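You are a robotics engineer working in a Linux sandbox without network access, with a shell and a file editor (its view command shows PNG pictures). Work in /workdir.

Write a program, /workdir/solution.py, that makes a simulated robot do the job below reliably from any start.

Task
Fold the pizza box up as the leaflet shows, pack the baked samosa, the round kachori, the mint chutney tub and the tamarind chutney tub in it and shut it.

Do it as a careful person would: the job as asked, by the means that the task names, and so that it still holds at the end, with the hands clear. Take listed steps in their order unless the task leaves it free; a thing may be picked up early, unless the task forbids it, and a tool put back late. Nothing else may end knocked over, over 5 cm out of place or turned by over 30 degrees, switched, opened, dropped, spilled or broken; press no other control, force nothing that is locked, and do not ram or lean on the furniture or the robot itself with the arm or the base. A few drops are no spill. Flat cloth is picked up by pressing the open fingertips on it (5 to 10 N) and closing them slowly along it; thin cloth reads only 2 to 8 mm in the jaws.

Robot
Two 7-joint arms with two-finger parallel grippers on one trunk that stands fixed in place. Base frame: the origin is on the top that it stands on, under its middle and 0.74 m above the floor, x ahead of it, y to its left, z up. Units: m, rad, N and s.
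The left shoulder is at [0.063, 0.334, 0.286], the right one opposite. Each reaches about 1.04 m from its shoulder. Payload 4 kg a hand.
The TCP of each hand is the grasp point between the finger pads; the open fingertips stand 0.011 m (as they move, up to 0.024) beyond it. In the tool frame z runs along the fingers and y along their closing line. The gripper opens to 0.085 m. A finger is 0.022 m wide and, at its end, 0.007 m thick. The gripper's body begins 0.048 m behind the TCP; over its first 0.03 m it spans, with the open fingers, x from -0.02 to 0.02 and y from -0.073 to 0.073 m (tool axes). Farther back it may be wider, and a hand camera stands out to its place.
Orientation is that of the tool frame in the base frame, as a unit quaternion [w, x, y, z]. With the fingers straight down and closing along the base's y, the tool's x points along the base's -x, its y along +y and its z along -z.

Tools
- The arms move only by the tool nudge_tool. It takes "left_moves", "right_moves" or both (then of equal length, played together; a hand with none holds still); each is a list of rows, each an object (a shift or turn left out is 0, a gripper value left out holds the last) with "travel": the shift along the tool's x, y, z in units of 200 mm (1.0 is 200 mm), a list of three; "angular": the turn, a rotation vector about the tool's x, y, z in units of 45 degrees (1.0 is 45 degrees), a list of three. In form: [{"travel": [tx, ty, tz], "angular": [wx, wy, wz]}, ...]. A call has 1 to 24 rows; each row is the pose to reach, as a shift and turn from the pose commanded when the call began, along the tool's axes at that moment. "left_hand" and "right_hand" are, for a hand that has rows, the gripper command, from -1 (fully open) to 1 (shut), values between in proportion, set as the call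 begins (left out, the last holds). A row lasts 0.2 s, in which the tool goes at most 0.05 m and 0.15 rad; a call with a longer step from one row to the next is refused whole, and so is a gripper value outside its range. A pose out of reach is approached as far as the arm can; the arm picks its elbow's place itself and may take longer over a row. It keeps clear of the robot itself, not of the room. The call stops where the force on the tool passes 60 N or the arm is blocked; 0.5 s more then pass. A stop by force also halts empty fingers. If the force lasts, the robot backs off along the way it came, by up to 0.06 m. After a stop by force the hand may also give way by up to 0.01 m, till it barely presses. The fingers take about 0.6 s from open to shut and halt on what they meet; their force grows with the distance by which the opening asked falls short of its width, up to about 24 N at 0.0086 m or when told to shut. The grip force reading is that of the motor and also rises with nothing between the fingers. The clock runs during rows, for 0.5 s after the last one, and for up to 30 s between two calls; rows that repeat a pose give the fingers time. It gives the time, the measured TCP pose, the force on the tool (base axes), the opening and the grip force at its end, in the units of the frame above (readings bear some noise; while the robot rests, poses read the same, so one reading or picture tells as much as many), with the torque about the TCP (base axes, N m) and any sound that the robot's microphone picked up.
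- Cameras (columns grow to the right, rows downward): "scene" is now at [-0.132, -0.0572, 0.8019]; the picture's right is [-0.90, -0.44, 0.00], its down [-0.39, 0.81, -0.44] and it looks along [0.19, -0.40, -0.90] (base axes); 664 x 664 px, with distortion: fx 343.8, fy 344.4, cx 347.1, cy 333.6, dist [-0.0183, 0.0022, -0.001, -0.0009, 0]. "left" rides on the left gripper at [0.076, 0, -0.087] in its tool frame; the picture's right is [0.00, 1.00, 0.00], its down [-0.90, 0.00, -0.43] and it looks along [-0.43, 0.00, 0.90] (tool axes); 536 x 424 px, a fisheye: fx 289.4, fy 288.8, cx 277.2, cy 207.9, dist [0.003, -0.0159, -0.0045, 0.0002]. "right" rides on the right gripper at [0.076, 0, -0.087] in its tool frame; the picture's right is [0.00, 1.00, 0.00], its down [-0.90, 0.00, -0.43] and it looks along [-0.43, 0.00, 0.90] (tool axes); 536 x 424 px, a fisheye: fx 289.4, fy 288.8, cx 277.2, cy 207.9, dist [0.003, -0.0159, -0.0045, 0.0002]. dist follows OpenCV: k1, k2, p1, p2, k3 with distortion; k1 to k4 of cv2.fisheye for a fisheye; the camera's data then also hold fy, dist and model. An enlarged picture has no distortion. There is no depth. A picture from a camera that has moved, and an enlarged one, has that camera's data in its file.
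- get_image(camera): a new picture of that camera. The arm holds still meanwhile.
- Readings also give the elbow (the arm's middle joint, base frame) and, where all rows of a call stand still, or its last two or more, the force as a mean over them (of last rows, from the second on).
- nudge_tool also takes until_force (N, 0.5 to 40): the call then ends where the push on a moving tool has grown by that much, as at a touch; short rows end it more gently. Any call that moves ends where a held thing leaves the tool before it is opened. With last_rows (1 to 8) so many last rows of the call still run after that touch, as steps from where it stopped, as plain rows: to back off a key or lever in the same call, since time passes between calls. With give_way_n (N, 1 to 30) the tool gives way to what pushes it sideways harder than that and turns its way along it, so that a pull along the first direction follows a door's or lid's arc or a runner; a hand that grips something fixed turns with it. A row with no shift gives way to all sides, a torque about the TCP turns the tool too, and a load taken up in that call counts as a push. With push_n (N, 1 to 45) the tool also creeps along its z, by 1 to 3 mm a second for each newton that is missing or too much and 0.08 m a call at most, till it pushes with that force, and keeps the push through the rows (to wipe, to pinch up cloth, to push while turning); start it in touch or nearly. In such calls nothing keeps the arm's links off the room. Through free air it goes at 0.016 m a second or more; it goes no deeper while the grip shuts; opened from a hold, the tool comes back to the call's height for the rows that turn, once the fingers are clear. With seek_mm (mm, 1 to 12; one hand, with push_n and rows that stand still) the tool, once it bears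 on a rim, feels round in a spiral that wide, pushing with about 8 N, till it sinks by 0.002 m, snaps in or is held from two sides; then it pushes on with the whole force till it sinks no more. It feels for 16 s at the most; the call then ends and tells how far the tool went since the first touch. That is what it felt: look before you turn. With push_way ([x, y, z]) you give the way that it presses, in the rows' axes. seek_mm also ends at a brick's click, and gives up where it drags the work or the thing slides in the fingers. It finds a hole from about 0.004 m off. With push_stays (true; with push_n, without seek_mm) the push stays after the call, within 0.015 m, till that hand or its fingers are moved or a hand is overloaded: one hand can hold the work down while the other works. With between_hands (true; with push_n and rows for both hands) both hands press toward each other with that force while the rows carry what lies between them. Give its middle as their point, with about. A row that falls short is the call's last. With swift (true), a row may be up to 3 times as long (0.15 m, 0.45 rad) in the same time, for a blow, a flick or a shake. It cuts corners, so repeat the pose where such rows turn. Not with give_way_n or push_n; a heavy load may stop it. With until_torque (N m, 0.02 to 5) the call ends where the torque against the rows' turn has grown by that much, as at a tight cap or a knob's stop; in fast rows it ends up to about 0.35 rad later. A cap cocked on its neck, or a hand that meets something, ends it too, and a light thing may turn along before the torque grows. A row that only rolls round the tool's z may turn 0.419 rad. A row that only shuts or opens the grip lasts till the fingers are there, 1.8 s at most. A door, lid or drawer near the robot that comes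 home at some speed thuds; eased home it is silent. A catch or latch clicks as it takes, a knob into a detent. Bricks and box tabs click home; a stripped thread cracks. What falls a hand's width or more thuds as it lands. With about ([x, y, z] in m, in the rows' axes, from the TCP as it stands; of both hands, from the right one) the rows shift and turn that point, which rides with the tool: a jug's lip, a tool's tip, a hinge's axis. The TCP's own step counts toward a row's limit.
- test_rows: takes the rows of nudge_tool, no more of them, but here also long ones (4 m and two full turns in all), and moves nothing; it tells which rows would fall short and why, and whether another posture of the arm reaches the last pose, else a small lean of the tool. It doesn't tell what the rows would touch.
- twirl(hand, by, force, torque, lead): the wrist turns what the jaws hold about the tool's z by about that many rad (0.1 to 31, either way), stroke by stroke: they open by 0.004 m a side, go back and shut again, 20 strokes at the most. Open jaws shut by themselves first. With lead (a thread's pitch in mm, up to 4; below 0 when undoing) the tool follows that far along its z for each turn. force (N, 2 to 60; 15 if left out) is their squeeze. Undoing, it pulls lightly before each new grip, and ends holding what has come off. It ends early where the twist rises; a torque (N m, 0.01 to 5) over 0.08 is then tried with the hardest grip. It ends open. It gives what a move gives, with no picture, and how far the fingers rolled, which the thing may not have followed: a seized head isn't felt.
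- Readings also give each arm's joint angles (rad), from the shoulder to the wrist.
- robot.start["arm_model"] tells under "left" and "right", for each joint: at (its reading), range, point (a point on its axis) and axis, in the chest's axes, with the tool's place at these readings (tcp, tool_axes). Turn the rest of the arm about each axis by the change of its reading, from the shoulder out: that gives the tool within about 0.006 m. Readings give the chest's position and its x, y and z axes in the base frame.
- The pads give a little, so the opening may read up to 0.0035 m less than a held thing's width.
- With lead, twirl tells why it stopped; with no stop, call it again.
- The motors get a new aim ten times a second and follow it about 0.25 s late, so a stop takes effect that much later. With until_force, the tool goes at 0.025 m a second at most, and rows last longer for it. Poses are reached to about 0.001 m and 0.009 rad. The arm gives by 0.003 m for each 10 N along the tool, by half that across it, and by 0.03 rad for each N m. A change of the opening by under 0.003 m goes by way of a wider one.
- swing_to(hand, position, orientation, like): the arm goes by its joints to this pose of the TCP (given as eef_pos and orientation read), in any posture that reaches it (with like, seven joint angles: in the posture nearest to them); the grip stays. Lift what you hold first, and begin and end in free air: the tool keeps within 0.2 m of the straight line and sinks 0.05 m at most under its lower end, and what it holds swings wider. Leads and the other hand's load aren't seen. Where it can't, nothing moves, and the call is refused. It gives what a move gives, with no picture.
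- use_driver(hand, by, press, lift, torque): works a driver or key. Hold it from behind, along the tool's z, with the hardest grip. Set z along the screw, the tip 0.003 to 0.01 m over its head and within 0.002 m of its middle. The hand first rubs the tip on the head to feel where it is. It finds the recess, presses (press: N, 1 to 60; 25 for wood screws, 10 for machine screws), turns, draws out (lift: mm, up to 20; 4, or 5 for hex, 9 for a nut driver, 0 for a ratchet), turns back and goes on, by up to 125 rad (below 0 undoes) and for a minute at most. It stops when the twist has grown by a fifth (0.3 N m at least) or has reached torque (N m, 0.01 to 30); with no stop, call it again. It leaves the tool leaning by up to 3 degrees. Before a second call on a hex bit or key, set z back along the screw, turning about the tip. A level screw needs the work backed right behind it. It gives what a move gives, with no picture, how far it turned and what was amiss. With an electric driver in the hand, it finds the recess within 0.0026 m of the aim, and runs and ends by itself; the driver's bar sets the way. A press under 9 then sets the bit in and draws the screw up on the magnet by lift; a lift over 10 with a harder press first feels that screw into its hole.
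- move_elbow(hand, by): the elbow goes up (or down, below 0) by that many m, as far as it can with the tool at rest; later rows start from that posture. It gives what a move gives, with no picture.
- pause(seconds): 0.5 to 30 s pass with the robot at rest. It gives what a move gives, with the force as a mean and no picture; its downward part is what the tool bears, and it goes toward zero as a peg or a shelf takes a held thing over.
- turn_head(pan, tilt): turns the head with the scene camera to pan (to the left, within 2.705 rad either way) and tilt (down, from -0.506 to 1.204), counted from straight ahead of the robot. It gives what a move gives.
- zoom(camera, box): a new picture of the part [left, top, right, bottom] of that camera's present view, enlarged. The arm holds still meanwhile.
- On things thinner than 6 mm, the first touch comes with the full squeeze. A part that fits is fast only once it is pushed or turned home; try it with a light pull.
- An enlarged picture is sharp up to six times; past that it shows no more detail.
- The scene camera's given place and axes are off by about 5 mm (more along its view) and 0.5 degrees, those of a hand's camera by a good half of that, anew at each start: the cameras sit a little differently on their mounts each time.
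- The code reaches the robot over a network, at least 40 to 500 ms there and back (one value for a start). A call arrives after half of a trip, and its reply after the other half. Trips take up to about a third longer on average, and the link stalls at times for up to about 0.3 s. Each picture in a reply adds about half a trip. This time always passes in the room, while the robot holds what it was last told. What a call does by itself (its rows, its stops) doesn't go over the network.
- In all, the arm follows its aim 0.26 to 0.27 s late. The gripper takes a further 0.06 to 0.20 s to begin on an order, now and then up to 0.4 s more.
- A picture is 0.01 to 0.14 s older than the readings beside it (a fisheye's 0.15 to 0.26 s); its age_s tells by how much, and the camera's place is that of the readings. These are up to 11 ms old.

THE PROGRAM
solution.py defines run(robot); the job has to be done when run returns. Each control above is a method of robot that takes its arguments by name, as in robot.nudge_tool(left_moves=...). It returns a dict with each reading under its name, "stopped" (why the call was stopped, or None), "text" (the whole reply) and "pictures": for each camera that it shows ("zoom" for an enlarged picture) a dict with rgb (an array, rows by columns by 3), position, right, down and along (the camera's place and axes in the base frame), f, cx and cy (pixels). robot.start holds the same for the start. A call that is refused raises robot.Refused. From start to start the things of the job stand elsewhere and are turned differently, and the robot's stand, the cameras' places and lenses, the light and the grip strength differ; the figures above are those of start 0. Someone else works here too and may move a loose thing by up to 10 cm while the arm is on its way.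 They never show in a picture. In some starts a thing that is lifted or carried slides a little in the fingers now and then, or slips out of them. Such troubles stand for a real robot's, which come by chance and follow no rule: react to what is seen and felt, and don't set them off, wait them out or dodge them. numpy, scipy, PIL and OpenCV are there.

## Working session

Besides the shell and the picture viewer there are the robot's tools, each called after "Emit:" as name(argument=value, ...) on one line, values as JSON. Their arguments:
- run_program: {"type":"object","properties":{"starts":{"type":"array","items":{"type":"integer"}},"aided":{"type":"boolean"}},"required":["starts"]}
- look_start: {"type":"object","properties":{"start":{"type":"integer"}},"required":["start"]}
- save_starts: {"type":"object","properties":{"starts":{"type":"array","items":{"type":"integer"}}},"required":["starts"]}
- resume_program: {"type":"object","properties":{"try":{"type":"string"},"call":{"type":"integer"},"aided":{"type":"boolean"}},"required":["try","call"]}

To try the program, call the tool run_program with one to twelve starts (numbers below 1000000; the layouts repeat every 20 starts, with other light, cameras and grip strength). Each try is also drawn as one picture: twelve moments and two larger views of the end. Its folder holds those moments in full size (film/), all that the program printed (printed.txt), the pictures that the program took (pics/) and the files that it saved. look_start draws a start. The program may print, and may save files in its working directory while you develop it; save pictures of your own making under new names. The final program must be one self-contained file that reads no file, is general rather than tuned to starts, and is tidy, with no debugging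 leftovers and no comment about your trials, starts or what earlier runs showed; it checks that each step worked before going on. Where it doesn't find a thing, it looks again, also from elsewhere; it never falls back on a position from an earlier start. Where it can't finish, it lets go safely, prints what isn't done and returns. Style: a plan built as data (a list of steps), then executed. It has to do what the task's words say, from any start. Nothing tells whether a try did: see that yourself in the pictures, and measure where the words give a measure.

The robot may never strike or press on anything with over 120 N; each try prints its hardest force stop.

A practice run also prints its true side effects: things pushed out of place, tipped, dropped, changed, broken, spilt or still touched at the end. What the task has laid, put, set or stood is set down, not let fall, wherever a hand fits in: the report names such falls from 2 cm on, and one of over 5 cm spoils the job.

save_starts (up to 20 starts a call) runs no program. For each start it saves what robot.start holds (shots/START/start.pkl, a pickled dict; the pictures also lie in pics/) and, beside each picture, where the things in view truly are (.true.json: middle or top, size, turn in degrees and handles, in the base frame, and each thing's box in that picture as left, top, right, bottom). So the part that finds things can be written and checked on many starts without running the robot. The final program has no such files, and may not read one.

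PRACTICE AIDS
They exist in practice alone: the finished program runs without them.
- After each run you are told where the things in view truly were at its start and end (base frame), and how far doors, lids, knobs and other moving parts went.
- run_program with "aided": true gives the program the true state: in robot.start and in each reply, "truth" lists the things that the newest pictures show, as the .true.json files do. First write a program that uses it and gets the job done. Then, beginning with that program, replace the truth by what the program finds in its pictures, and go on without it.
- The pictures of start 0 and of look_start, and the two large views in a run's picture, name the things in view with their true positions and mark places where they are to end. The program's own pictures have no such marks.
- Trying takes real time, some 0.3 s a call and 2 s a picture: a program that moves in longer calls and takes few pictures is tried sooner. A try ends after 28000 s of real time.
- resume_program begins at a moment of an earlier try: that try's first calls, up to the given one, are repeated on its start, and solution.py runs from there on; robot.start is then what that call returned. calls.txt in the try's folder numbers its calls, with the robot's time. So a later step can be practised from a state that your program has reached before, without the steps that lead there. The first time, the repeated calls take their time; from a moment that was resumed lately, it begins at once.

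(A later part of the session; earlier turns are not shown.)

```bash
cd /workdir; grep -n -B6 -A1 "STOP" runs/040_start101/log.txt | cut -c1-220 | head -60; grep -n -A12 "fold left side" runs/040_start102/log.txt | cut -c1-220
```

```text
81-154.9 rt7.8 nudge_ l n12  tip [ 44.3 -23.9  86.2] F [ 0.2 -0.1 -0.4] O [-0.4 -0.6  0.2] w 0.0002 31.3 q [ 1.3   1.09 -0.02  1.02 -0.92  0.5   1.3 ] 
82-picture 27 left
83-157.2 rt5.3 nudge_ l n7  tip [ 44.2 -20.9  10.4] F [ 0.4 -3.6 10. ] O [-0.2 -0.7 -0.1] w 0.0002 28.9 q [ 1.24  1.23 -0.16  1.01 -0.95  0.37  1.46] 
84-158.4 rt4.3 nudge_ l n3  tip [ 44.1 -20.9  10.5] F [ 4.   6.3 20.5] O [ 0.2 -1.2 -0.3] w 0.0002 28.9 q [ 1.2   1.23 -0.25  1.04 -0.97  0.31  1.55] 
85-160.2 rt5.8 nudge_ l n3  tip [ 43.5 -16.3  11.1] F [-1.1 -1.   2.1] O [0.1 0.4 0. ] w 0.0002 31.7 q [ 1.21  1.24 -0.22  1.02 -0.99  0.34  1.55] stopped in row 3 (left hand): the arm was blocked; the commanded pose 
86-       stops so far: 1 / stopped in row 3 (left hand): the arm was blocked; the commanded pose is now the measured one
87:## [160s] STOP nudge_tool left stopped in row 3 (left hand): the arm was blocked; the commanded pose is now the measured 
88-## [160s] Setback: the left hand did not arrive: stopped in row 3 (left hand): the arm was blocked; the commanded pose is now the measured one
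--
181-254.4 rt4.3 nudge_ l n7  tip [ -9.3 -17.8   7.6] F [ 0.8 -4.3 11.6] O [-0.5 -0.4  0. ] w 0.0002 28.7 q [ 1.32  1.22  0.04  0.76 -0.09  0.68  0.09] 
182-       stops so far: 1
183-255.7 rt2.4 nudge_ l n3  tip [ -9.1 -17.8   7.6] F [-3.7  4.1 20.4] O [ 0.6 -0.4  1.3] w 0.0002 28.6 q [ 1.33  1.2   0.04  0.84 -0.09  0.6   0.09] 
184-       stops so far: 1
185-257.2 rt4.0 nudge_ l n2  tip [ -8.2 -14.6   8.3] F [-0.  -3.4  6.8] O [0.3 0.9 0.2] w 0.0002 31.4 q [ 1.33  1.21  0.04  0.81 -0.08  0.61  0.09] stopped in row 2 (left hand): the arm was blocked; the commanded pose 
186-       stops so far: 2 / stopped in row 2 (left hand): the arm was blocked; the commanded pose is now the measured one
187:## [257s] STOP nudge_tool left stopped in row 2 (left hand): the arm was blocked; the commanded pose is now the measured 
188-## [257s] Setback: the left hand did not arrive: stopped in row 2 (left hand): the arm was blocked; the commanded pose is now the measured one
--
239-306.4 rt4.8 nudge_ l n7  tip [-11.5 -18.8   9.1] F [ 2.1 -4.6 12.7] O [-0.2 -0.5 -0.3] w 0.0002 28.6 q [ 1.07  1.18 -0.25  1.01 -0.25  0.4   0.76] 
240-       stops so far: 2
241-307.7 rt4.0 nudge_ l n3  tip [-11.6 -18.8   9.5] F [-4.5  4.9 21. ] O [0.4 0.2 0.6] w 0.0002 28.4 q [ 1.05  1.18 -0.27  1.06 -0.25  0.31  0.78] 
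242-       stops so far: 2
243-309.4 rt6.6 nudge_ l n3  tip [-12.6 -16.5   9.9] F [0.2 0.3 0.8] O [0.3 0.3 0.3] w 0.0002 31.3 q [ 1.05  1.18 -0.28  1.04 -0.24  0.33  0.77] stopped in row 3 (left hand): the arm was blocked; the commanded pose 
244-       stops so far: 3 / stopped in row 3 (left hand): the arm was blocked; the commanded pose is now the measured one
245:## [309s] STOP nudge_tool left stopped in row 3 (left hand): the arm was blocked; the commanded pose is now the measured 
246-## [309s] Setback: the left hand did not arrive: stopped in row 3 (left hand): the arm was blocked; the commanded pose is now the measured one
--
275-342.1 rt4.9 nudge_ l n7  tip [-10.1 -18.3   9.3] F [ 1.6 -4.3 12. ] O [ 0.5 -0.5 -0.8] w 0.0002 28.5 q [ 1.16  1.17 -0.02  1.   -0.63  0.45  0.98] 
276-       stops so far: 3
277-343.3 rt3.8 nudge_ l n3  tip [-10.1 -18.7   9.4] F [-2.6  6.3 20.2] O [0.4 0.  0.6] w 0.0002 28.5 q [ 1.14  1.16 -0.08  1.06 -0.64  0.37  1.03] 
278-       stops so far: 3
279-344.8 rt4.7 nudge_ l n3  tip [-10.5 -16.3   9.9] F [ 0.8 -1.   0.7] O [ 0.4 -0.7  0.1] w 0.0002 31.6 q [ 1.14  1.16 -0.07  1.05 -0.63  0.38  1.02] stopped in row 3 (left hand): the force on the tool passed its limit 
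280-       stops so far: 4, the hardest at 60 N / stopped in row 3 (left hand): the force on the tool passed its limit at 60 N (the readings are from after the stop); the commanded pose is now the measured one
281:## [345s] STOP nudge_tool left stopped in row 3 (left hand): the force on the tool passed its limit at 60 N (the readings
282-## [345s] Setback: the left hand did not arrive: stopped in row 3 (left hand): the force on the tool passed its limit at 60 N (the readings are from after the stop); the commanded pose is now the measured one
--
333-390.5 rt4.9 nudge_ l n7  tip [-11.6 -17.7   9.3] F [ 1.6 -2.3 11.4] O [ 1.  -0.   0.7] w 0.0002 28.7 q [ 1.1   1.15 -0.04  1.06 -0.65  0.41  1.  ] 
334-       stops so far: 4, the hardest at 60 N
335-391.8 rt3.7 nudge_ l n3  tip [-11.5 -17.8   9.2] F [-3.  -0.3 22.7] O [-0.4  1.2 -0.3] w 0.0002 28.7 q [ 1.09  1.14 -0.08  1.1  -0.65  0.35  1.03] 
336-       stops so far: 4, the hardest at 60 N
337-393.3 rt4.1 nudge_ l n2  tip [-11.3 -18.3  10. ] F [ 1.7 -1.   2.3] O [-0.8 -0.6 -0.3] w 0.0002 31.7 q [ 1.07  1.14 -0.1   1.11 -0.64  0.33  1.04] stopped in row 2 (left hand): the arm was blocked; the commanded pose
338-       stops so far: 5, the hardest at 60 N / stopped in row 2 (left hand): the arm was blocked; the commanded pose is now the measured one
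339:## [393s] STOP nudge_tool left stopped in row 2 (left hand): the arm was blocked; the commanded pose is now the measured 
340-## [393s] Setback: the left hand did not arrive: stopped in row 2 (left hand): the arm was blocked; the commanded pose is now the measured one
--
389-435.6 rt4.9 nudge_ l n7  tip [-10.7 -17.5   9.2] F [ 1.  -3.5 11.9] O [ 0.4 -0.   0.2] w 0.0002 29.0 q [ 1.21  1.25  0.12  0.79 -0.62  0.54  0.76] 
390-       stops so far: 5, the hardest at 60 N
391-436.8 rt3.5 nudge_ l n3  tip [-10.6 -17.3   9.5] F [-3.2  3.9 20.1] O [ 1.2 -0.7  0. ] w 0.0002 29.8 q [ 1.2   1.24  0.09  0.85 -0.63  0.47  0.8 ] 
392-       stops so far: 5, the hardest at 60 N
393-438.1 rt3.7 nudge_ l n2  tip [-11.  -15.8   9.7] F [-0.5 -1.   0.9] O [ 0.4 -0.7  0.2] w 0.0002 31.1 q [ 1.2   1.24  0.09  0.84 -0.62  0.48  0.79] stopped in row 2 (left hand): the force on the tool passed its limit 
394-       stops so far: 6, the hardest at 60 N / stopped in row 2 (left hand): the force on the tool passed its limit at 60 N (the readings are from after the stop); the commanded pose is now the measured one
395:## [438s] STOP nudge_tool left stopped in row 2 (left hand): the force on the tool passed its limit at 60 N (the readings
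396-## [438s] Setback: the left hand did not arrive: stopped in row 2 (left hand): the force on the tool passed its limit at 60 N (the readings are from after the stop); the commanded pose is now the measured one
--
421-465.4 rt4.2 nudge_ l n7  tip [-10.7 -18.2   9.4] F [ 0.8 -3.4 11.7] O [ 1.1 -0.5  0.2] w 0.0002 29.0 q [ 1.21  1.25  0.13  0.79 -0.62  0.54  0.75] 
422-       stops so far: 6, the hardest at 60 N
423-466.6 rt3.0 nudge_ l n3  tip [-10.3 -18.2   9.3] F [-2.   1.2 19.9] O [-0.4 -0.4 -0.3] w 0.0002 29.1 q [ 1.2   1.24  0.1   0.84 -0.63  0.47  0.79] 
424-       stops so far: 6, the hardest at 60 N
425-468.2 rt4.8 nudge_ l n2  tip [ -9.9 -18.3  10. ] F [ 0.1 -1.3  2.3] O [-0.  -0.8 -0.1] w 0.0002 31.1 q [ 1.2   1.24  0.08  0.85 -0.62  0.46  0.79] stopped in row 2 (left hand): the arm was blocked; the commanded pose
426-       stops so far: 7, the hardest at 60 N / stopped in row 2 (left hand): the arm was blocked; the commanded pose is now the measured one
86:## [148s] fold left side worker right (0, -12, 0, 1) 0.035 holder ((np.float64(0.04), 0), 330, 46) 0.038 cpu 0.9
87-154.8 rt10.0 nudge_ l n14  tip [  38.3 -269.4  321. ] F [-0.3  0.6 -0.2] O [-0.3  0.2  0.1] w 0.0 33.6 q [ 0.59  0.06 -0.56  1.83  0.31  0.8  -0.27] 
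88-159.2 rt8.8 nudge_ l n13  tip [34.7  3.6 86.7] F [-0.1 -0.6 -0.4] O [ 1.1 -0.1 -0.5] w 0.0 33.4 q [ 1.73  0.85  0.34  1.66  1.33  0.33 -2.06] 
89-160.4 rt4.0 move_e l n0 0.016762539890679988 tip [34.8  3.8 86.7] F [ 0.   0.7 -0.8] O [0.5 0.6 0.5] w 0.0 33.1 q [ 1.71  0.85  0.3   1.66  1.36  0.35 -2.08] 
90-picture 24 left
91-163.1 rt5.4 nudge_ l n7  tip [33.1  5.6 10.5] F [ 3.  -4.8 15.3] O [ 0.4 -0.4  0. ] w 0.0 31.8 q [ 1.77  1.02  0.39  1.66  1.74  0.28 -2.58] 
92-164.5 rt4.1 nudge_ l n3  tip [33.2  5.6 10.6] F [ 5.3 -3.1 32.4] O [ 0.1  0.2 -0.8] w 0.0 31.6 q [ 1.75  1.02  0.35  1.68  1.88  0.34 -2.71] 
93-165.5 rt3.4 nudge_ l n1  tip [33.5  5.4 10.4] F [ 6.8 -4.  40. ] O [0.4 0.1 0.5] w 0.0 32.4 q [ 1.73  1.02  0.32  1.69  1.95  0.37 -2.77] 
94-166.5 rt3.1 nudge_ l n1  tip [33.5  5.5 10.5] F [ 5.   1.2 37.7] O [ 0.2 -1.1  0.2] w 0.0 32.2 q [ 1.72  1.02  0.3   1.7   1.97  0.39 -2.79] 
95-170.1 rt11.2 nudge_ r n14  tip [-70.6  51.9 165.7] F [ 0.6 -0.3 -1.3] O [ 3.9  2.2 37.4] w 0.0 34.2 q [-0.44  0.11 -0.26  2.18  0.1   0.79 -1.56] 
96-173.7 rt11.3 nudge_ r n14  tip [-163.1    8.    79.9] F [ 0.1 -0.5 -0.6] O [ 5.   1.3 38. ] w 0.0 33.5 q [-0.28  0.57 -0.45  1.93  0.6   0.85 -0.78] 
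97-175.2 rt3.6 move_e r n0 0.020193074803146797 tip [-163.1    8.3   80.1] F [-0.9 -0.2 -0.1] O [ 4.   1.1 38.2] w 0.0 33.7 q [-0.17  0.55 -0.29  1.93  0.5   0.81 -0.68] 
98-177.4 rt5.3 nudge_ r n7  tip [-163.3    8.    -2.7] F [-0.  -0.4 -0.4] O [ 4.8  2.  38.4] w 0.0 33.2 q [-0.09  0.72 -0.18  1.99  0.61  0.59 -0.81] 
```

```bash
cd /workdir; grep -l push_stays -r dev runs/*/solution.py | head -40; grep -n push_stays -B6 -A6 dev/old_job.py dev/xlib.py | head -80
```

```text
(no output)
```

```bash
cd /workdir; for s in 100 101 102 106 107 108 111 118 119; do echo == $s; awk '/^## .* fold /{print substr($0,1,140); n=0; on=1} on&&/^picture/{p=1; n=0; on=0} p&&/nudge/{print "   ", substr($0,1,175); n++; if(n>=4||/stopped/){p=0}}' runs/040_start$s/log.txt | head -22 | sed 's/ O \[[^]]*\]//; s/ w 0[^q]*q/ q/; s/rt[0-9.]* nudge_//; s/np.float64//; s/stopped in row//' ; done
```

```text
== 100
## [277s] fold left side worker right (-0.03, 12, 0, -1) 0.035 holder (((0.04), -0.03), 240, 46) 0.031 cpu 0.7
    289.2  l n7  tip [ 42.6 -23.1  10.5] F [-0.  -4.3 14.5] q [ 1.11  1.29 -0.38  0.91 -0.55  0.46  1.31] 
    290.5  l n3  tip [ 42.5 -23.2  10.5] F [ 3.8 -1.1 24.7] q [ 1.1   1.29 -0.4   0.93 -0.59  0.43  1.38] 
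    292.2  l n2  tip [ 42.2 -23.5  11.1] F [0.  0.  2.7] q [ 1.08  1.3  -0.43  0.94 -0.58  0.41  1.4 ]  2 (left hand): the 
## [358s] fold right side worker right (0.03, -12, 0, -1) 0.033 holder (((-0.01), 0), 240, 55) 0.036 cpu 0.4
    377.5  l n8  tip [-7.2  8.1 11.6] F [ 1.4 -2.2  9.5] q [ 1.11  1.39 -0.15  0.73 -1.11  0.65  1.72] 
    378.8  l n3  tip [-7.3  8.  11.5] F [-4.5 -1.  20.5] q [ 1.1   1.39 -0.19  0.77 -1.13  0.6   1.79] 
    380.4  l n2  tip [-7.6  7.4 12.2] F [-0.2 -2.9  2.8] q [ 1.08  1.4  -0.22  0.78 -1.13  0.6   1.82]  2 (left hand): the arm
## [420s] fold left side worker right (-0.03, 0, 0, 1) 0.039 holder (((0.04), -0.03), 270, 46) 0.021 cpu 0.5
    429.5  l n7  tip [ 39.8 -19.3  10.5] F [ 0.6 -3.9 10. ] q [ 1.37  1.33  0.13  0.74 -0.64  0.31  0.62] 
    430.9  l n3  tip [ 39.6 -20.5  10.6] F [ 1.3  5.  18. ] q [ 1.35  1.32  0.06  0.78 -0.64  0.24  0.68] 
    432.7  l n3  tip [ 37.5 -13.8  11.2] F [ 0.8 -0.1  2.2] q [ 1.35  1.34  0.09  0.74 -0.7   0.26  0.71]  3 (left hand): t
## [471s] fold left side worker right (-0.03, 12, 0, 1) 0.035 holder (((0.039999999999999994), -0.03), 270, 37) 0.032 cpu 0.5
    480.2  l n7  tip [ 39.3 -17.8   9.3] F [ 0.1 -3.5 11.6] q [ 1.34  1.3   0.24  0.69 -0.6   0.56  0.54] 
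    481.5  l n3  tip [ 39.6 -17.7   9.4] F [ 3.3  1.7 20.8] q [ 1.33  1.29  0.2   0.74 -0.61  0.5   0.59] 
    482.8  l n2  tip [ 39.4 -17.1  10. ] F [ 0.3 -0.7  1.1] q [ 1.33  1.29  0.19  0.74 -0.6   0.5   0.58]  2 (left hand): t
## [513s] fold left side worker right (-0.03, 12, 0, 1) 0.035 holder (((0.04000000000000001), 0), 270, 37) 0.040 cpu 0.4
    520.6  l n7  tip [39.3 12.9  9.2] F [ 0.7 -3.4 10.7] q [ 1.32  1.24  0.2   0.82 -0.62  0.48  0.61] 
    522.0  l n3  tip [39.4 12.7  9.5] F [ 2.   4.4 19.9] q [ 1.3   1.23  0.15  0.87 -0.63  0.42  0.67] 
    523.8  l n3  tip [37.8 15.7 10. ] F [0.7 1.4 1.9] q [ 1.3   1.24  0.14  0.85 -0.62  0.43  0.66]  3 (left hand): the arm
## [585s] fold left side worker right (0, 12, 0, 1) 0.041 holder (((0.04), 0), 300, 46) 0.031 cpu 2.6
    598.7  l n7  tip [36.2  7.6 10.5] F [-1.3 -2.7 14. ] q [ 1.61  1.15  0.48  1.31  0.62  0.02 -1.25] 
== 101
## [151s] fold left side worker right (-0.03, 12, 0, -1) 0.035 holder (((0.04), -0.03), 240, 46) 0.029 cpu 0.7
    157.2  l n7  tip [ 44.2 -20.9  10.4] F [ 0.4 -3.6 10. ] q [ 1.24  1.23 -0.16  1.01 -0.95  0.37  1.46] 
    158.4  l n3  tip [ 44.1 -20.9  10.5] F [ 4.   6.3 20.5] q [ 1.2   1.23 -0.25  1.04 -0.97  0.31  1.55] 
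    160.2  l n3  tip [ 43.5 -16.3  11.1] F [-1.1 -1.   2.1] q [ 1.21  1.24 -0.22  1.02 -0.99  0.34  1.55]  3 (left hand): t
## [194s] fold left side worker left (0.06, -24, 9, 1) 0.011 holder (((0.04000000000000001), 0.03), 180, 15) 0.028 cpu 0.6
    200.5  r n7  tip [50.7 29.9  5. ] F [ 2.3 -0.3 31.9] q [-0.58  0.6   0.13  2.32  0.32  0.41 -2.56] 
    201.3  r n1  tip [50.7 29.9  4.9] F [ 5.6 -1.1 41.2] q [-0.58  0.6   0.14  2.32  0.32  0.41 -2.56] 
    205.2  l n16  tip [-123.8  -59.4  128. ] F [-0.9  0.1 -0.1] q [ 1.14  1.07  0.3   0.75 -0.7   1.    0.43] 
    208.9  l n15  tip [-161.3  -53.3   85.9] F [ 0.3 -1.  -0.3] q [ 1.37  1.18  0.73  0.73 -0.73  0.95 -1.1 ] 
## [246s] fold right side worker right (0.03, -24, 0, -1) 0.027 holder (((-0.01), -0.03), 270, 27) 0.029 cpu 0.4
    254.4  l n7  tip [ -9.3 -17.8   7.6] F [ 0.8 -4.3 11.6] q [ 1.32  1.22  0.04  0.76 -0.09  0.68  0.09] 
    255.7  l n3  tip [ -9.1 -17.8   7.6] F [-3.7  4.1 20.4] q [ 1.33  1.2   0.04  0.84 -0.09  0.6   0.09] 
    257.2  l n2  tip [ -8.2 -14.6   8.3] F [-0.  -3.4  6.8] q [ 1.33  1.21  0.04  0.81 -0.08  0.61  0.09]  2 (left hand): t
## [297s] fold right side worker right (0.03, -24, 0, 1) 0.027 holder (((-0.010000000000000002), -0.03), 270, 37) 0.025 cpu 0.5
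    306.4  l n7  tip [-11.5 -18.8   9.1] F [ 2.1 -4.6 12.7] q [ 1.07  1.18 -0.25  1.01 -0.25  0.4   0.76] 
    307.7  l n3  tip [-11.6 -18.8   9.5] F [-4.5  4.9 21. ] q [ 1.05  1.18 -0.27  1.06 -0.25  0.31  0.78] 
    309.4  l n3  tip [-12.6 -16.5   9.9] F [0.2 0.3 0.8] q [ 1.05  1.18 -0.28  1.04 -0.24  0.33  0.77]  3 (left hand): the 
## [324s] fold right side worker right (0.03, -24, 0, 1) 0.027 holder (((-0.01), -0.03), 270, 37) 0.025 cpu 0.7
    342.1  l n7  tip [-10.1 -18.3   9.3] F [ 1.6 -4.3 12. ] q [ 1.16  1.17 -0.02  1.   -0.63  0.45  0.98] 
    343.3  l n3  tip [-10.1 -18.7   9.4] F [-2.6  6.3 20.2] q [ 1.14  1.16 -0.08  1.06 -0.64  0.37  1.03] 
    344.8  l n3  tip [-10.5 -16.3   9.9] F [ 0.8 -1.   0.7] q [ 1.14  1.16 -0.07  1.05 -0.63  0.38  1.02]  3 (left hand)
## [384s] fold right side worker right (0.03, -24, 0, 1) 0.027 holder (((-0.009999999999999998), -0.03), 270, 37) 0.023 cpu 0.4
== 102
## [148s] fold left side worker right (0, -12, 0, 1) 0.035 holder (((0.04), 0), 330, 46) 0.038 cpu 0.9
    163.1  l n7  tip [33.1  5.6 10.5] F [ 3.  -4.8 15.3] q [ 1.77  1.02  0.39  1.66  1.74  0.28 -2.58] 
    164.5  l n3  tip [33.2  5.6 10.6] F [ 5.3 -3.1 32.4] q [ 1.75  1.02  0.35  1.68  1.88  0.34 -2.71] 
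    165.5  l n1  tip [33.5  5.4 10.4] F [ 6.8 -4.  40. ] q [ 1.73  1.02  0.32  1.69  1.95  0.37 -2.77] 
    166.5  l n1  tip [33.5  5.5 10.5] F [ 5.   1.2 37.7] q [ 1.72  1.02  0.3   1.7   1.97  0.39 -2.79] 
## [212s] fold right side worker left (-0.06, 12, 0, 1) 0.018 holder (((-0.04), 0.03), 90, 15) 0.003 cpu 0.5
    222.8  r n7  tip [-41.   19.8   5. ] F [ 3.8 -2.5 42.3] q [-0.72  0.62 -0.37  2.4  -0.2   0.2   1.97] 
    223.8  r n1  tip [-41.   19.8   5. ] F [-3.2 -3.  38.5] q [-0.73  0.62 -0.38  2.42 -0.2   0.17  1.97] 
    224.8  r n1  tip [-40.7  19.9   4.9] F [-5.7  1.2 36.6] q [-0.73  0.62 -0.38  2.43 -0.2   0.16  1.97] 
    228.2  l n13  tip [ -9.3 -76.  181.8] F [-0.4 -0.7  0.5] q [ 0.77  0.8  -0.61  1.16  0.29  1.04  1.08] 
== 106
## [297s] fold left side worker right (0.03, -24, 0, 1) 0.027 holder (((0.04), 0), 30, 27) 0.044 cpu 0.6
    308.4  l n7  tip [32.8 -8.2  7.5] F [ 0.1  4.3 15.5] q [ 0.87  1.01 -0.22  1.31 -0.37  0.57  1.25] 
    310.0  l n3  tip [32.7 -8.2  7.3] F [ 5.8  7.  32.4] q [ 0.86  1.01 -0.23  1.33 -0.37  0.54  1.25] 
    311.3  l n2  tip [32.7 -8.2  7.4] F [ 3.9  1.  38.2] q [ 0.85  1.   -0.24  1.35 -0.37  0.51  1.26] 
    315.1  r n14  tip [-107.9   -4.9  164.5] F [-1.1  0.4  0. ] q [-0.1   0.09  0.56  2.28 -0.19  1.08 -0.28] 
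## [353s] fold right side worker right (-0.06, 24, 0, 1) 0.001 holder (((-0.04), 0.03), 0, 15) 0.036 cpu 1.4
    364.8  l n7  tip [-47.5  27.8   5.1] F [ 2.6  5.2 15.6] q [ 1.09  1.11 -0.17  0.96 -0.11  1.    1.32] 
    366.3  l n3  tip [-47.7  27.8   5.2] F [-2.9  2.3 30.9] q [ 1.08  1.09 -0.18  1.01 -0.12  0.94  1.34] 
    367.6  l n2  tip [-47.7  27.8   5.1] F [-2.2  2.1 39. ] q [ 1.08  1.09 -0.18  1.02 -0.12  0.92  1.34] 
    368.7  l n1  tip [-47.7  27.8   5.2] F [-6.1  0.6 40.8] q [ 1.08  1.08 -0.19  1.03 -0.12  0.91  1.35] 
== 107
## [167s] Setback: the hands have no room to fold the left side
    196.4  l n7  tip [ 3.5 54.9 78. ] F [-0.7 -0.3  0.3] q [ 1.4   0.88  0.33  1.2  -0.28  1.11 -0.82] 
    199.2  l n5  tip [ 2.5 57.8  2.6] F [ 3.2 -4.7 16.1] q [ 1.37  0.98  0.27  1.24 -0.28  0.96 -0.83] 
    201.5  l n8  tip [-46.3  42.5   2.6] F [ 4.   3.1 10. ] q [ 1.27  1.    0.26  1.18 -0.27  0.98 -0.75] 
    202.7  l n3  tip [-46.4  35.8  79.7] F [ 0.7 -0.7 -0.6] q [ 1.28  0.9   0.28  1.13 -0.24  1.14 -0.78] 
## [205s] fold left side worker right (0, -12, 0, 1) 0.041 holder (((0.04), 0), 0, 37) 0.042 cpu 0.6
    214.4  l n7  tip [31.7 -1.6  9. ] F [ 4.4 -5.5 25.7] q [ 1.8   0.91  0.44  1.85  0.86  0.38 -2.12] 
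    215.5  l n2  tip [31.7 -1.7  9. ] F [ 5.4 -0.9 38.3] q [ 1.82  0.91  0.47  1.86  0.87  0.35 -2.14] 
    219.1  r n15  tip [-71.   84.9 158.7] F [ 0.1  0.5 -0.3] q [-0.66  0.27 -0.9   2.12  0.2   0.83 -1.97] 
    222.6  r n14  tip [-161.7    6.4   83.8] F [-0.7 -0.1 -0.3] q [-0.15  0.8  -0.88  1.73  0.81  1.17 -1.29] 
## [257s] fold right side worker right (-0.03, 12, 0, 1) 0.031 holder (((-0.01), 0), 210, 37) 0.023 cpu 0.4
    269.9  l n7  tip [0.7 3.2 9. ] F [ 4.1 -5.9 20.7] q [ 0.7   1.17 -0.22  1.04 -0.39  1.28  2.21] 
    271.0  l n2  tip [0.7 3.2 8.9] F [-4.   3.5 34.6] q [ 0.69  1.15 -0.23  1.09 -0.39  1.23  2.24] 
    271.8  l n1  tip [0.6 3.2 8.9] F [-3.1 -3.  40.5] q [ 0.69  1.15 -0.23  1.08 -0.39  1.24  2.24] 
    272.7  l n1  tip [0.6 3.2 8.8] F [-5.6  2.7 39.9] q [ 0.68  1.14 -0.23  1.09 -0.39  1.22  2.24] 
== 108
## [119s] fold left side worker left (0.06, -24, 0, 1) 0.018 holder (((0.04), 0.03), 180, 15) 0.029 cpu 0.6
    124.3  r n7  tip [50.7 29.   5. ] F [ 0.2 -4.5 30.7] q [-0.47  0.61  0.22  2.29  0.22  0.41 -2.39] 
    125.1  r n1  tip [50.7 28.8  5.1] F [12.   4.5 42.5] q [-0.44  0.61  0.24  2.29  0.22  0.41 -2.41] 
    125.9  r n1  tip [50.6 28.8  5. ] F [ 3.4 -2.8 36. ] q [-0.46  0.61  0.22  2.29  0.22  0.41 -2.39] 
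    126.8  r n1  tip [50.7 28.8  4.9] F [ 6.   1.6 41.7] q [-0.46  0.61  0.23  2.3   0.22  0.4  -2.4 ] 
## [171s] fold right side worker right (0.03, -24, 0, 1) 0.027 holder (((-0.01), -0.03), 270, 27) 0.030 cpu 0.6
    179.5  l n7  tip [ -8.8 -17.2   7.7] F [ 0.4 -1.7 10.1] q [ 1.39  1.22  0.22  0.77 -0.24  0.69  0.03] 
    180.7  l n3  tip [ -8.8 -17.3   7.7] F [-5.  -2.5 23.4] q [ 1.4   1.21  0.22  0.81 -0.24  0.64  0.03] 
    182.2  l n2  tip [ -8.5 -17.4   8.3] F [-0.  -2.3  2.6] q [ 1.4   1.2   0.21  0.83 -0.23  0.62  0.03]  2 (left hand): t
## [215s] fold right side worker right (0.03, -24, 0, -1) 0.027 holder (((-0.01), -0.03), 270, 37) 0.027 cpu 0.8
    221.0  l n7  tip [-13.  -19.4   9.3] F [ 0.7 -2.7 11.8] q [ 1.21  1.23  0.05  0.86 -0.67  0.56  0.98] 
    222.2  l n3  tip [-12.9 -19.6   9.1] F [-3.8 -0.2 20.9] q [ 1.2   1.22  0.02  0.91 -0.68  0.5   1.02] 
    223.7  l n2  tip [-13.1 -19.8  10. ] F [-0.6 -0.1  0.5] q [ 1.19  1.21 -0.    0.91 -0.67  0.49  1.02]  2 (left hand): t
## [235s] fold right side worker right (0.03, -24, 0, -1) 0.027 holder (((-0.01), -0.03), 270, 37) 0.027 cpu 0.6
    251.7  l n7  tip [-10.8 -17.6   9.3] F [ 1.4 -1.8 11.9] q [ 1.21  1.23  0.04  0.84 -0.64  0.56  0.95] 
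    252.9  l n3  tip [-10.8 -17.9   9.2] F [-1.2 -2.9 21.6] q [ 1.2   1.22  0.01  0.88 -0.65  0.51  0.99] 
    254.4  l n2  tip [-10.9 -18.1   9.9] F [-0.4  0.2  2.7] q [ 1.19  1.22 -0.02  0.91 -0.65  0.47  1.01]  2 (left hand): t
## [295s] fold right side worker right (0.03, -24, 0, 1) 0.027 holder (((-0.01), -0.03), 270, 37) 0.026 cpu 0.6
    301.8  l n7  tip [-11.7 -18.    9. ] F [ 3.1 -3.4 12.7] q [ 1.15  1.17 -0.01  1.   -0.67  0.47  1.02] 
    303.0  l n3  tip [-11.6 -18.1   9.3] F [-4.7  2.1 23.1] q [ 1.13  1.16 -0.05  1.05 -0.68  0.39  1.07] 
    304.6  l n2  tip [-11.8 -18.4  10. ] F [ 0.3  0.5 -0.2] q [ 1.12  1.16 -0.07  1.06 -0.67  0.38  1.07]  2 (left hand): t
## [317s] fold right side worker right (0.03, -24, 0, 1) 0.027 holder (((-0.01), -0.03), 270, 37) 0.026 cpu 0.7
== 111
## [275s] fold left side worker left (0.06, 0, 0, 1) 0.030 holder (((0.04), 0), 330, 27) 0.038 cpu 0.9
    285.9  r n7  tip [32.9  5.9  7.1] F [-3.2 -3.9 28.7] q [ 0.39  0.79 -0.2   1.91 -0.39  0.74  2.44] 
    287.0  r n2  tip [32.8  5.9  6.9] F [ 2.8 -1.4 36.9] q [ 0.39  0.78 -0.21  1.92 -0.4   0.72  2.44] 
    287.9  r n1  tip [32.8  5.8  6.9] F [ 3.3 -0.9 41.6] q [ 0.38  0.78 -0.21  1.93 -0.4   0.71  2.45] 
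    291.6  l n15  tip [-162.6  -61.1   80.9] F [-0.3 -0.3 -0.2] q [ 1.31  0.59 -0.23  1.8   0.18  0.78  1.48] 
## [322s] Setback: the hands have no room to fold the right side
    375.4  r n23  tip [180.5 -70.9 369. ] F [-0.2  0.3  0.2] q [ 0.6   0.38  0.33  1.18 -0.27  1.69 -0.14] 
    380.5  r n22  tip [ 248.6 -104.3  104. ] F [ 0.7 -0.6  0.8] q [ 0.77  0.71  0.62  1.62 -0.48  0.97 -1.56] 
    383.4  r n2  tip [ 249.  -107.9   52.1] F [ 0.3 -0.   0.2] q [ 0.58  0.74  0.31  1.66 -0.29  0.79 -1.71] 
    385.7  r n8 12 tip [ 249.2 -108.5   16.7] F [-0.2  0.  -0.7] q [ 0.56  0.8   0.29  1.67 -0.31  0.71 -1.69] 
## [584s] fold right side worker right (-0.06, 12, 0, 1) 0.026 holder (((-0.04), 0.03), 0, 15) 0.036 cpu 0.5
    591.0  l n7  tip [-52.2  28.1   5.1] F [ 3.3  8.8 25.9] q [ 0.98  0.94 -0.21  1.39 -0.12  0.78  1.46] 
    592.1  l n2  tip [-52.1  28.1   5. ] F [-7.1 -2.7 28.1] q [ 0.96  0.92 -0.23  1.43 -0.13  0.72  1.48] 
    593.2  l n2  tip [-52.2  28.1   4.8] F [-0.3  6.9 43.9] q [ 0.98  0.92 -0.2   1.42 -0.14  0.74  1.49] 
    594.1  l n1  tip [-52.1  28.2   4.9] F [-8.  -2.5 36.5] q [ 0.97  0.92 -0.21  1.44 -0.15  0.71  1.5 ] 
== 118
## [174s] fold right side worker left (-0.06, 12, 0, 1) 0.025 holder (((-0.04), 0.03), 210, 15) 0.018 cpu 0.9
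    182.8  r n7  tip [-31.1  35.5   5.1] F [-0.  -5.3 22.2] q [ 1.76  0.69  0.26  2.02  0.2   0.32 -1.25] 
    184.2  r n2  tip [-31.1  35.4   4.9] F [-3.7 -2.7 38.8] q [ 1.75  0.69  0.26  2.04  0.2   0.29 -1.25] 
    189.7  l n22  tip [157.3 -53.3  82.4] F [0.7 0.  1.1] q [ 1.02  0.6   0.06  1.77  0.11  0.95 -1.01] 
    192.0  l n7  tip [158.7 -51.7   0.9] F [-0.4 -0.4  2.3] q [ 1.02  0.75  0.07  1.82  0.11  0.74 -1.03] 
== 119
## [270s] fold left side worker right (0, -24, 0, 1) 0.033 holder (((0.04), 0), 30, 37) 0.040 cpu 0.7
    282.2  l n7  tip [28.9 -5.8  9.2] F [ 2.1  5.1 15.6] q [ 0.74  1.   -0.33  1.52 -0.82  0.35  1.72] 
    283.5  l n3  tip [29.  -5.7  9.2] F [ 2.8  2.4 32.9] q [ 0.7   1.01 -0.38  1.55 -0.83  0.3   1.76] 
    284.3  l n1  tip [29.  -5.7  9.1] F [ 6.7  4.2 40.3] q [ 0.7   1.01 -0.39  1.56 -0.83  0.29  1.76] 
    285.2  l n1  tip [29.  -5.7  9.3] F [ 3.7 -0.1 37.3] q [ 0.69  1.01 -0.4   1.56 -0.83  0.27  1.78] 
## [334s] fold left side worker right (0, -24, 0, 1) 0.033 holder (((0.04), 0), 30, 37) 0.042 cpu 0.7
    340.3  l n7  tip [32.  -6.9  9.2] F [ 3.3  4.4 16.8] q [ 0.82  1.06 -0.24  1.34 -0.76  0.46  1.58] 
    341.5  l n3  tip [32.  -6.8  9.3] F [ 3.6  3.6 31.7] q [ 0.8   1.06 -0.28  1.37 -0.77  0.42  1.62] 
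    342.4  l n1  tip [32.2 -6.9  9.1] F [ 3.8  3.2 40.1] q [ 0.79  1.06 -0.3   1.38 -0.77  0.4   1.64] 
    345.2  r n11  tip [-163.3   10.5   82.7] F [ 0.7 -0.3  0.2] q [-0.47  0.45  0.43  2.25 -0.19  0.91 -1.32] 
## [400s] fold left side worker right (0, -12, 0, 1) 0.038 holder (((0.04), 0), 30, 46) 0.040 cpu 1.2
    415.8  l n7  tip [31.6 -7.1 10.4] F [ 2.1  3.1 14.1] q [ 0.84  1.18 -0.27  1.18 -0.95  0.5   1.78] 
    416.9  l n2  tip [31.6 -7.  10.3] F [ 3.7  2.6 27.7] q [ 0.81  1.18 -0.32  1.2  -0.97  0.46  1.83] 
    417.9  l n2  tip [31.4 -6.8 10.4] F [ 6.7  7.7 40.9] q [ 0.8   1.19 -0.34  1.21 -0.97  0.44  1.86] 
    419.2  l n1  tip [31.9 -6.4 11.3] F [-0.5 -0.1  1.6] q [ 0.78  1.19 -0.37  1.22 -0.97  0.41  1.88]  1 (left hand): the 
## [430s] fold left side worker right (0, -12, 0, 1) 0.038 holder (((0.04), 0), 30, 46) 0.040 cpu 0.4
    443.5  l n7  tip [32.8 -5.5 10.7] F [ 2.9  5.2 15.1] q [ 0.83  1.17 -0.28  1.19 -0.95  0.48  1.78] 
    444.8  l n3  tip [32.9 -5.5 10.7] F [ 1.5 -1.4 26.1] q [ 0.8   1.18 -0.34  1.22 -0.97  0.42  1.84] 
    446.3  l n2  tip [32.9 -5.3 11.3] F [1.6 1.  4.1] q [ 0.78  1.19 -0.36  1.22 -0.96  0.42  1.85]  2 (left hand): the arm
## [480s] Setback: the hands have no room to fold the left side
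## [485s] fold right side worker left (0.06, -12, 0, 1) 0.026 holder (((-0.04), -0.03), 180, 15) 0.027 cpu 0.4
    496.2  r n14  tip [ 49.7 -90.5 191.5] F [-0.   0.1 -0.2] q [-0.37  0.22  0.4   1.97 -0.35  1.05  0.41] 
```

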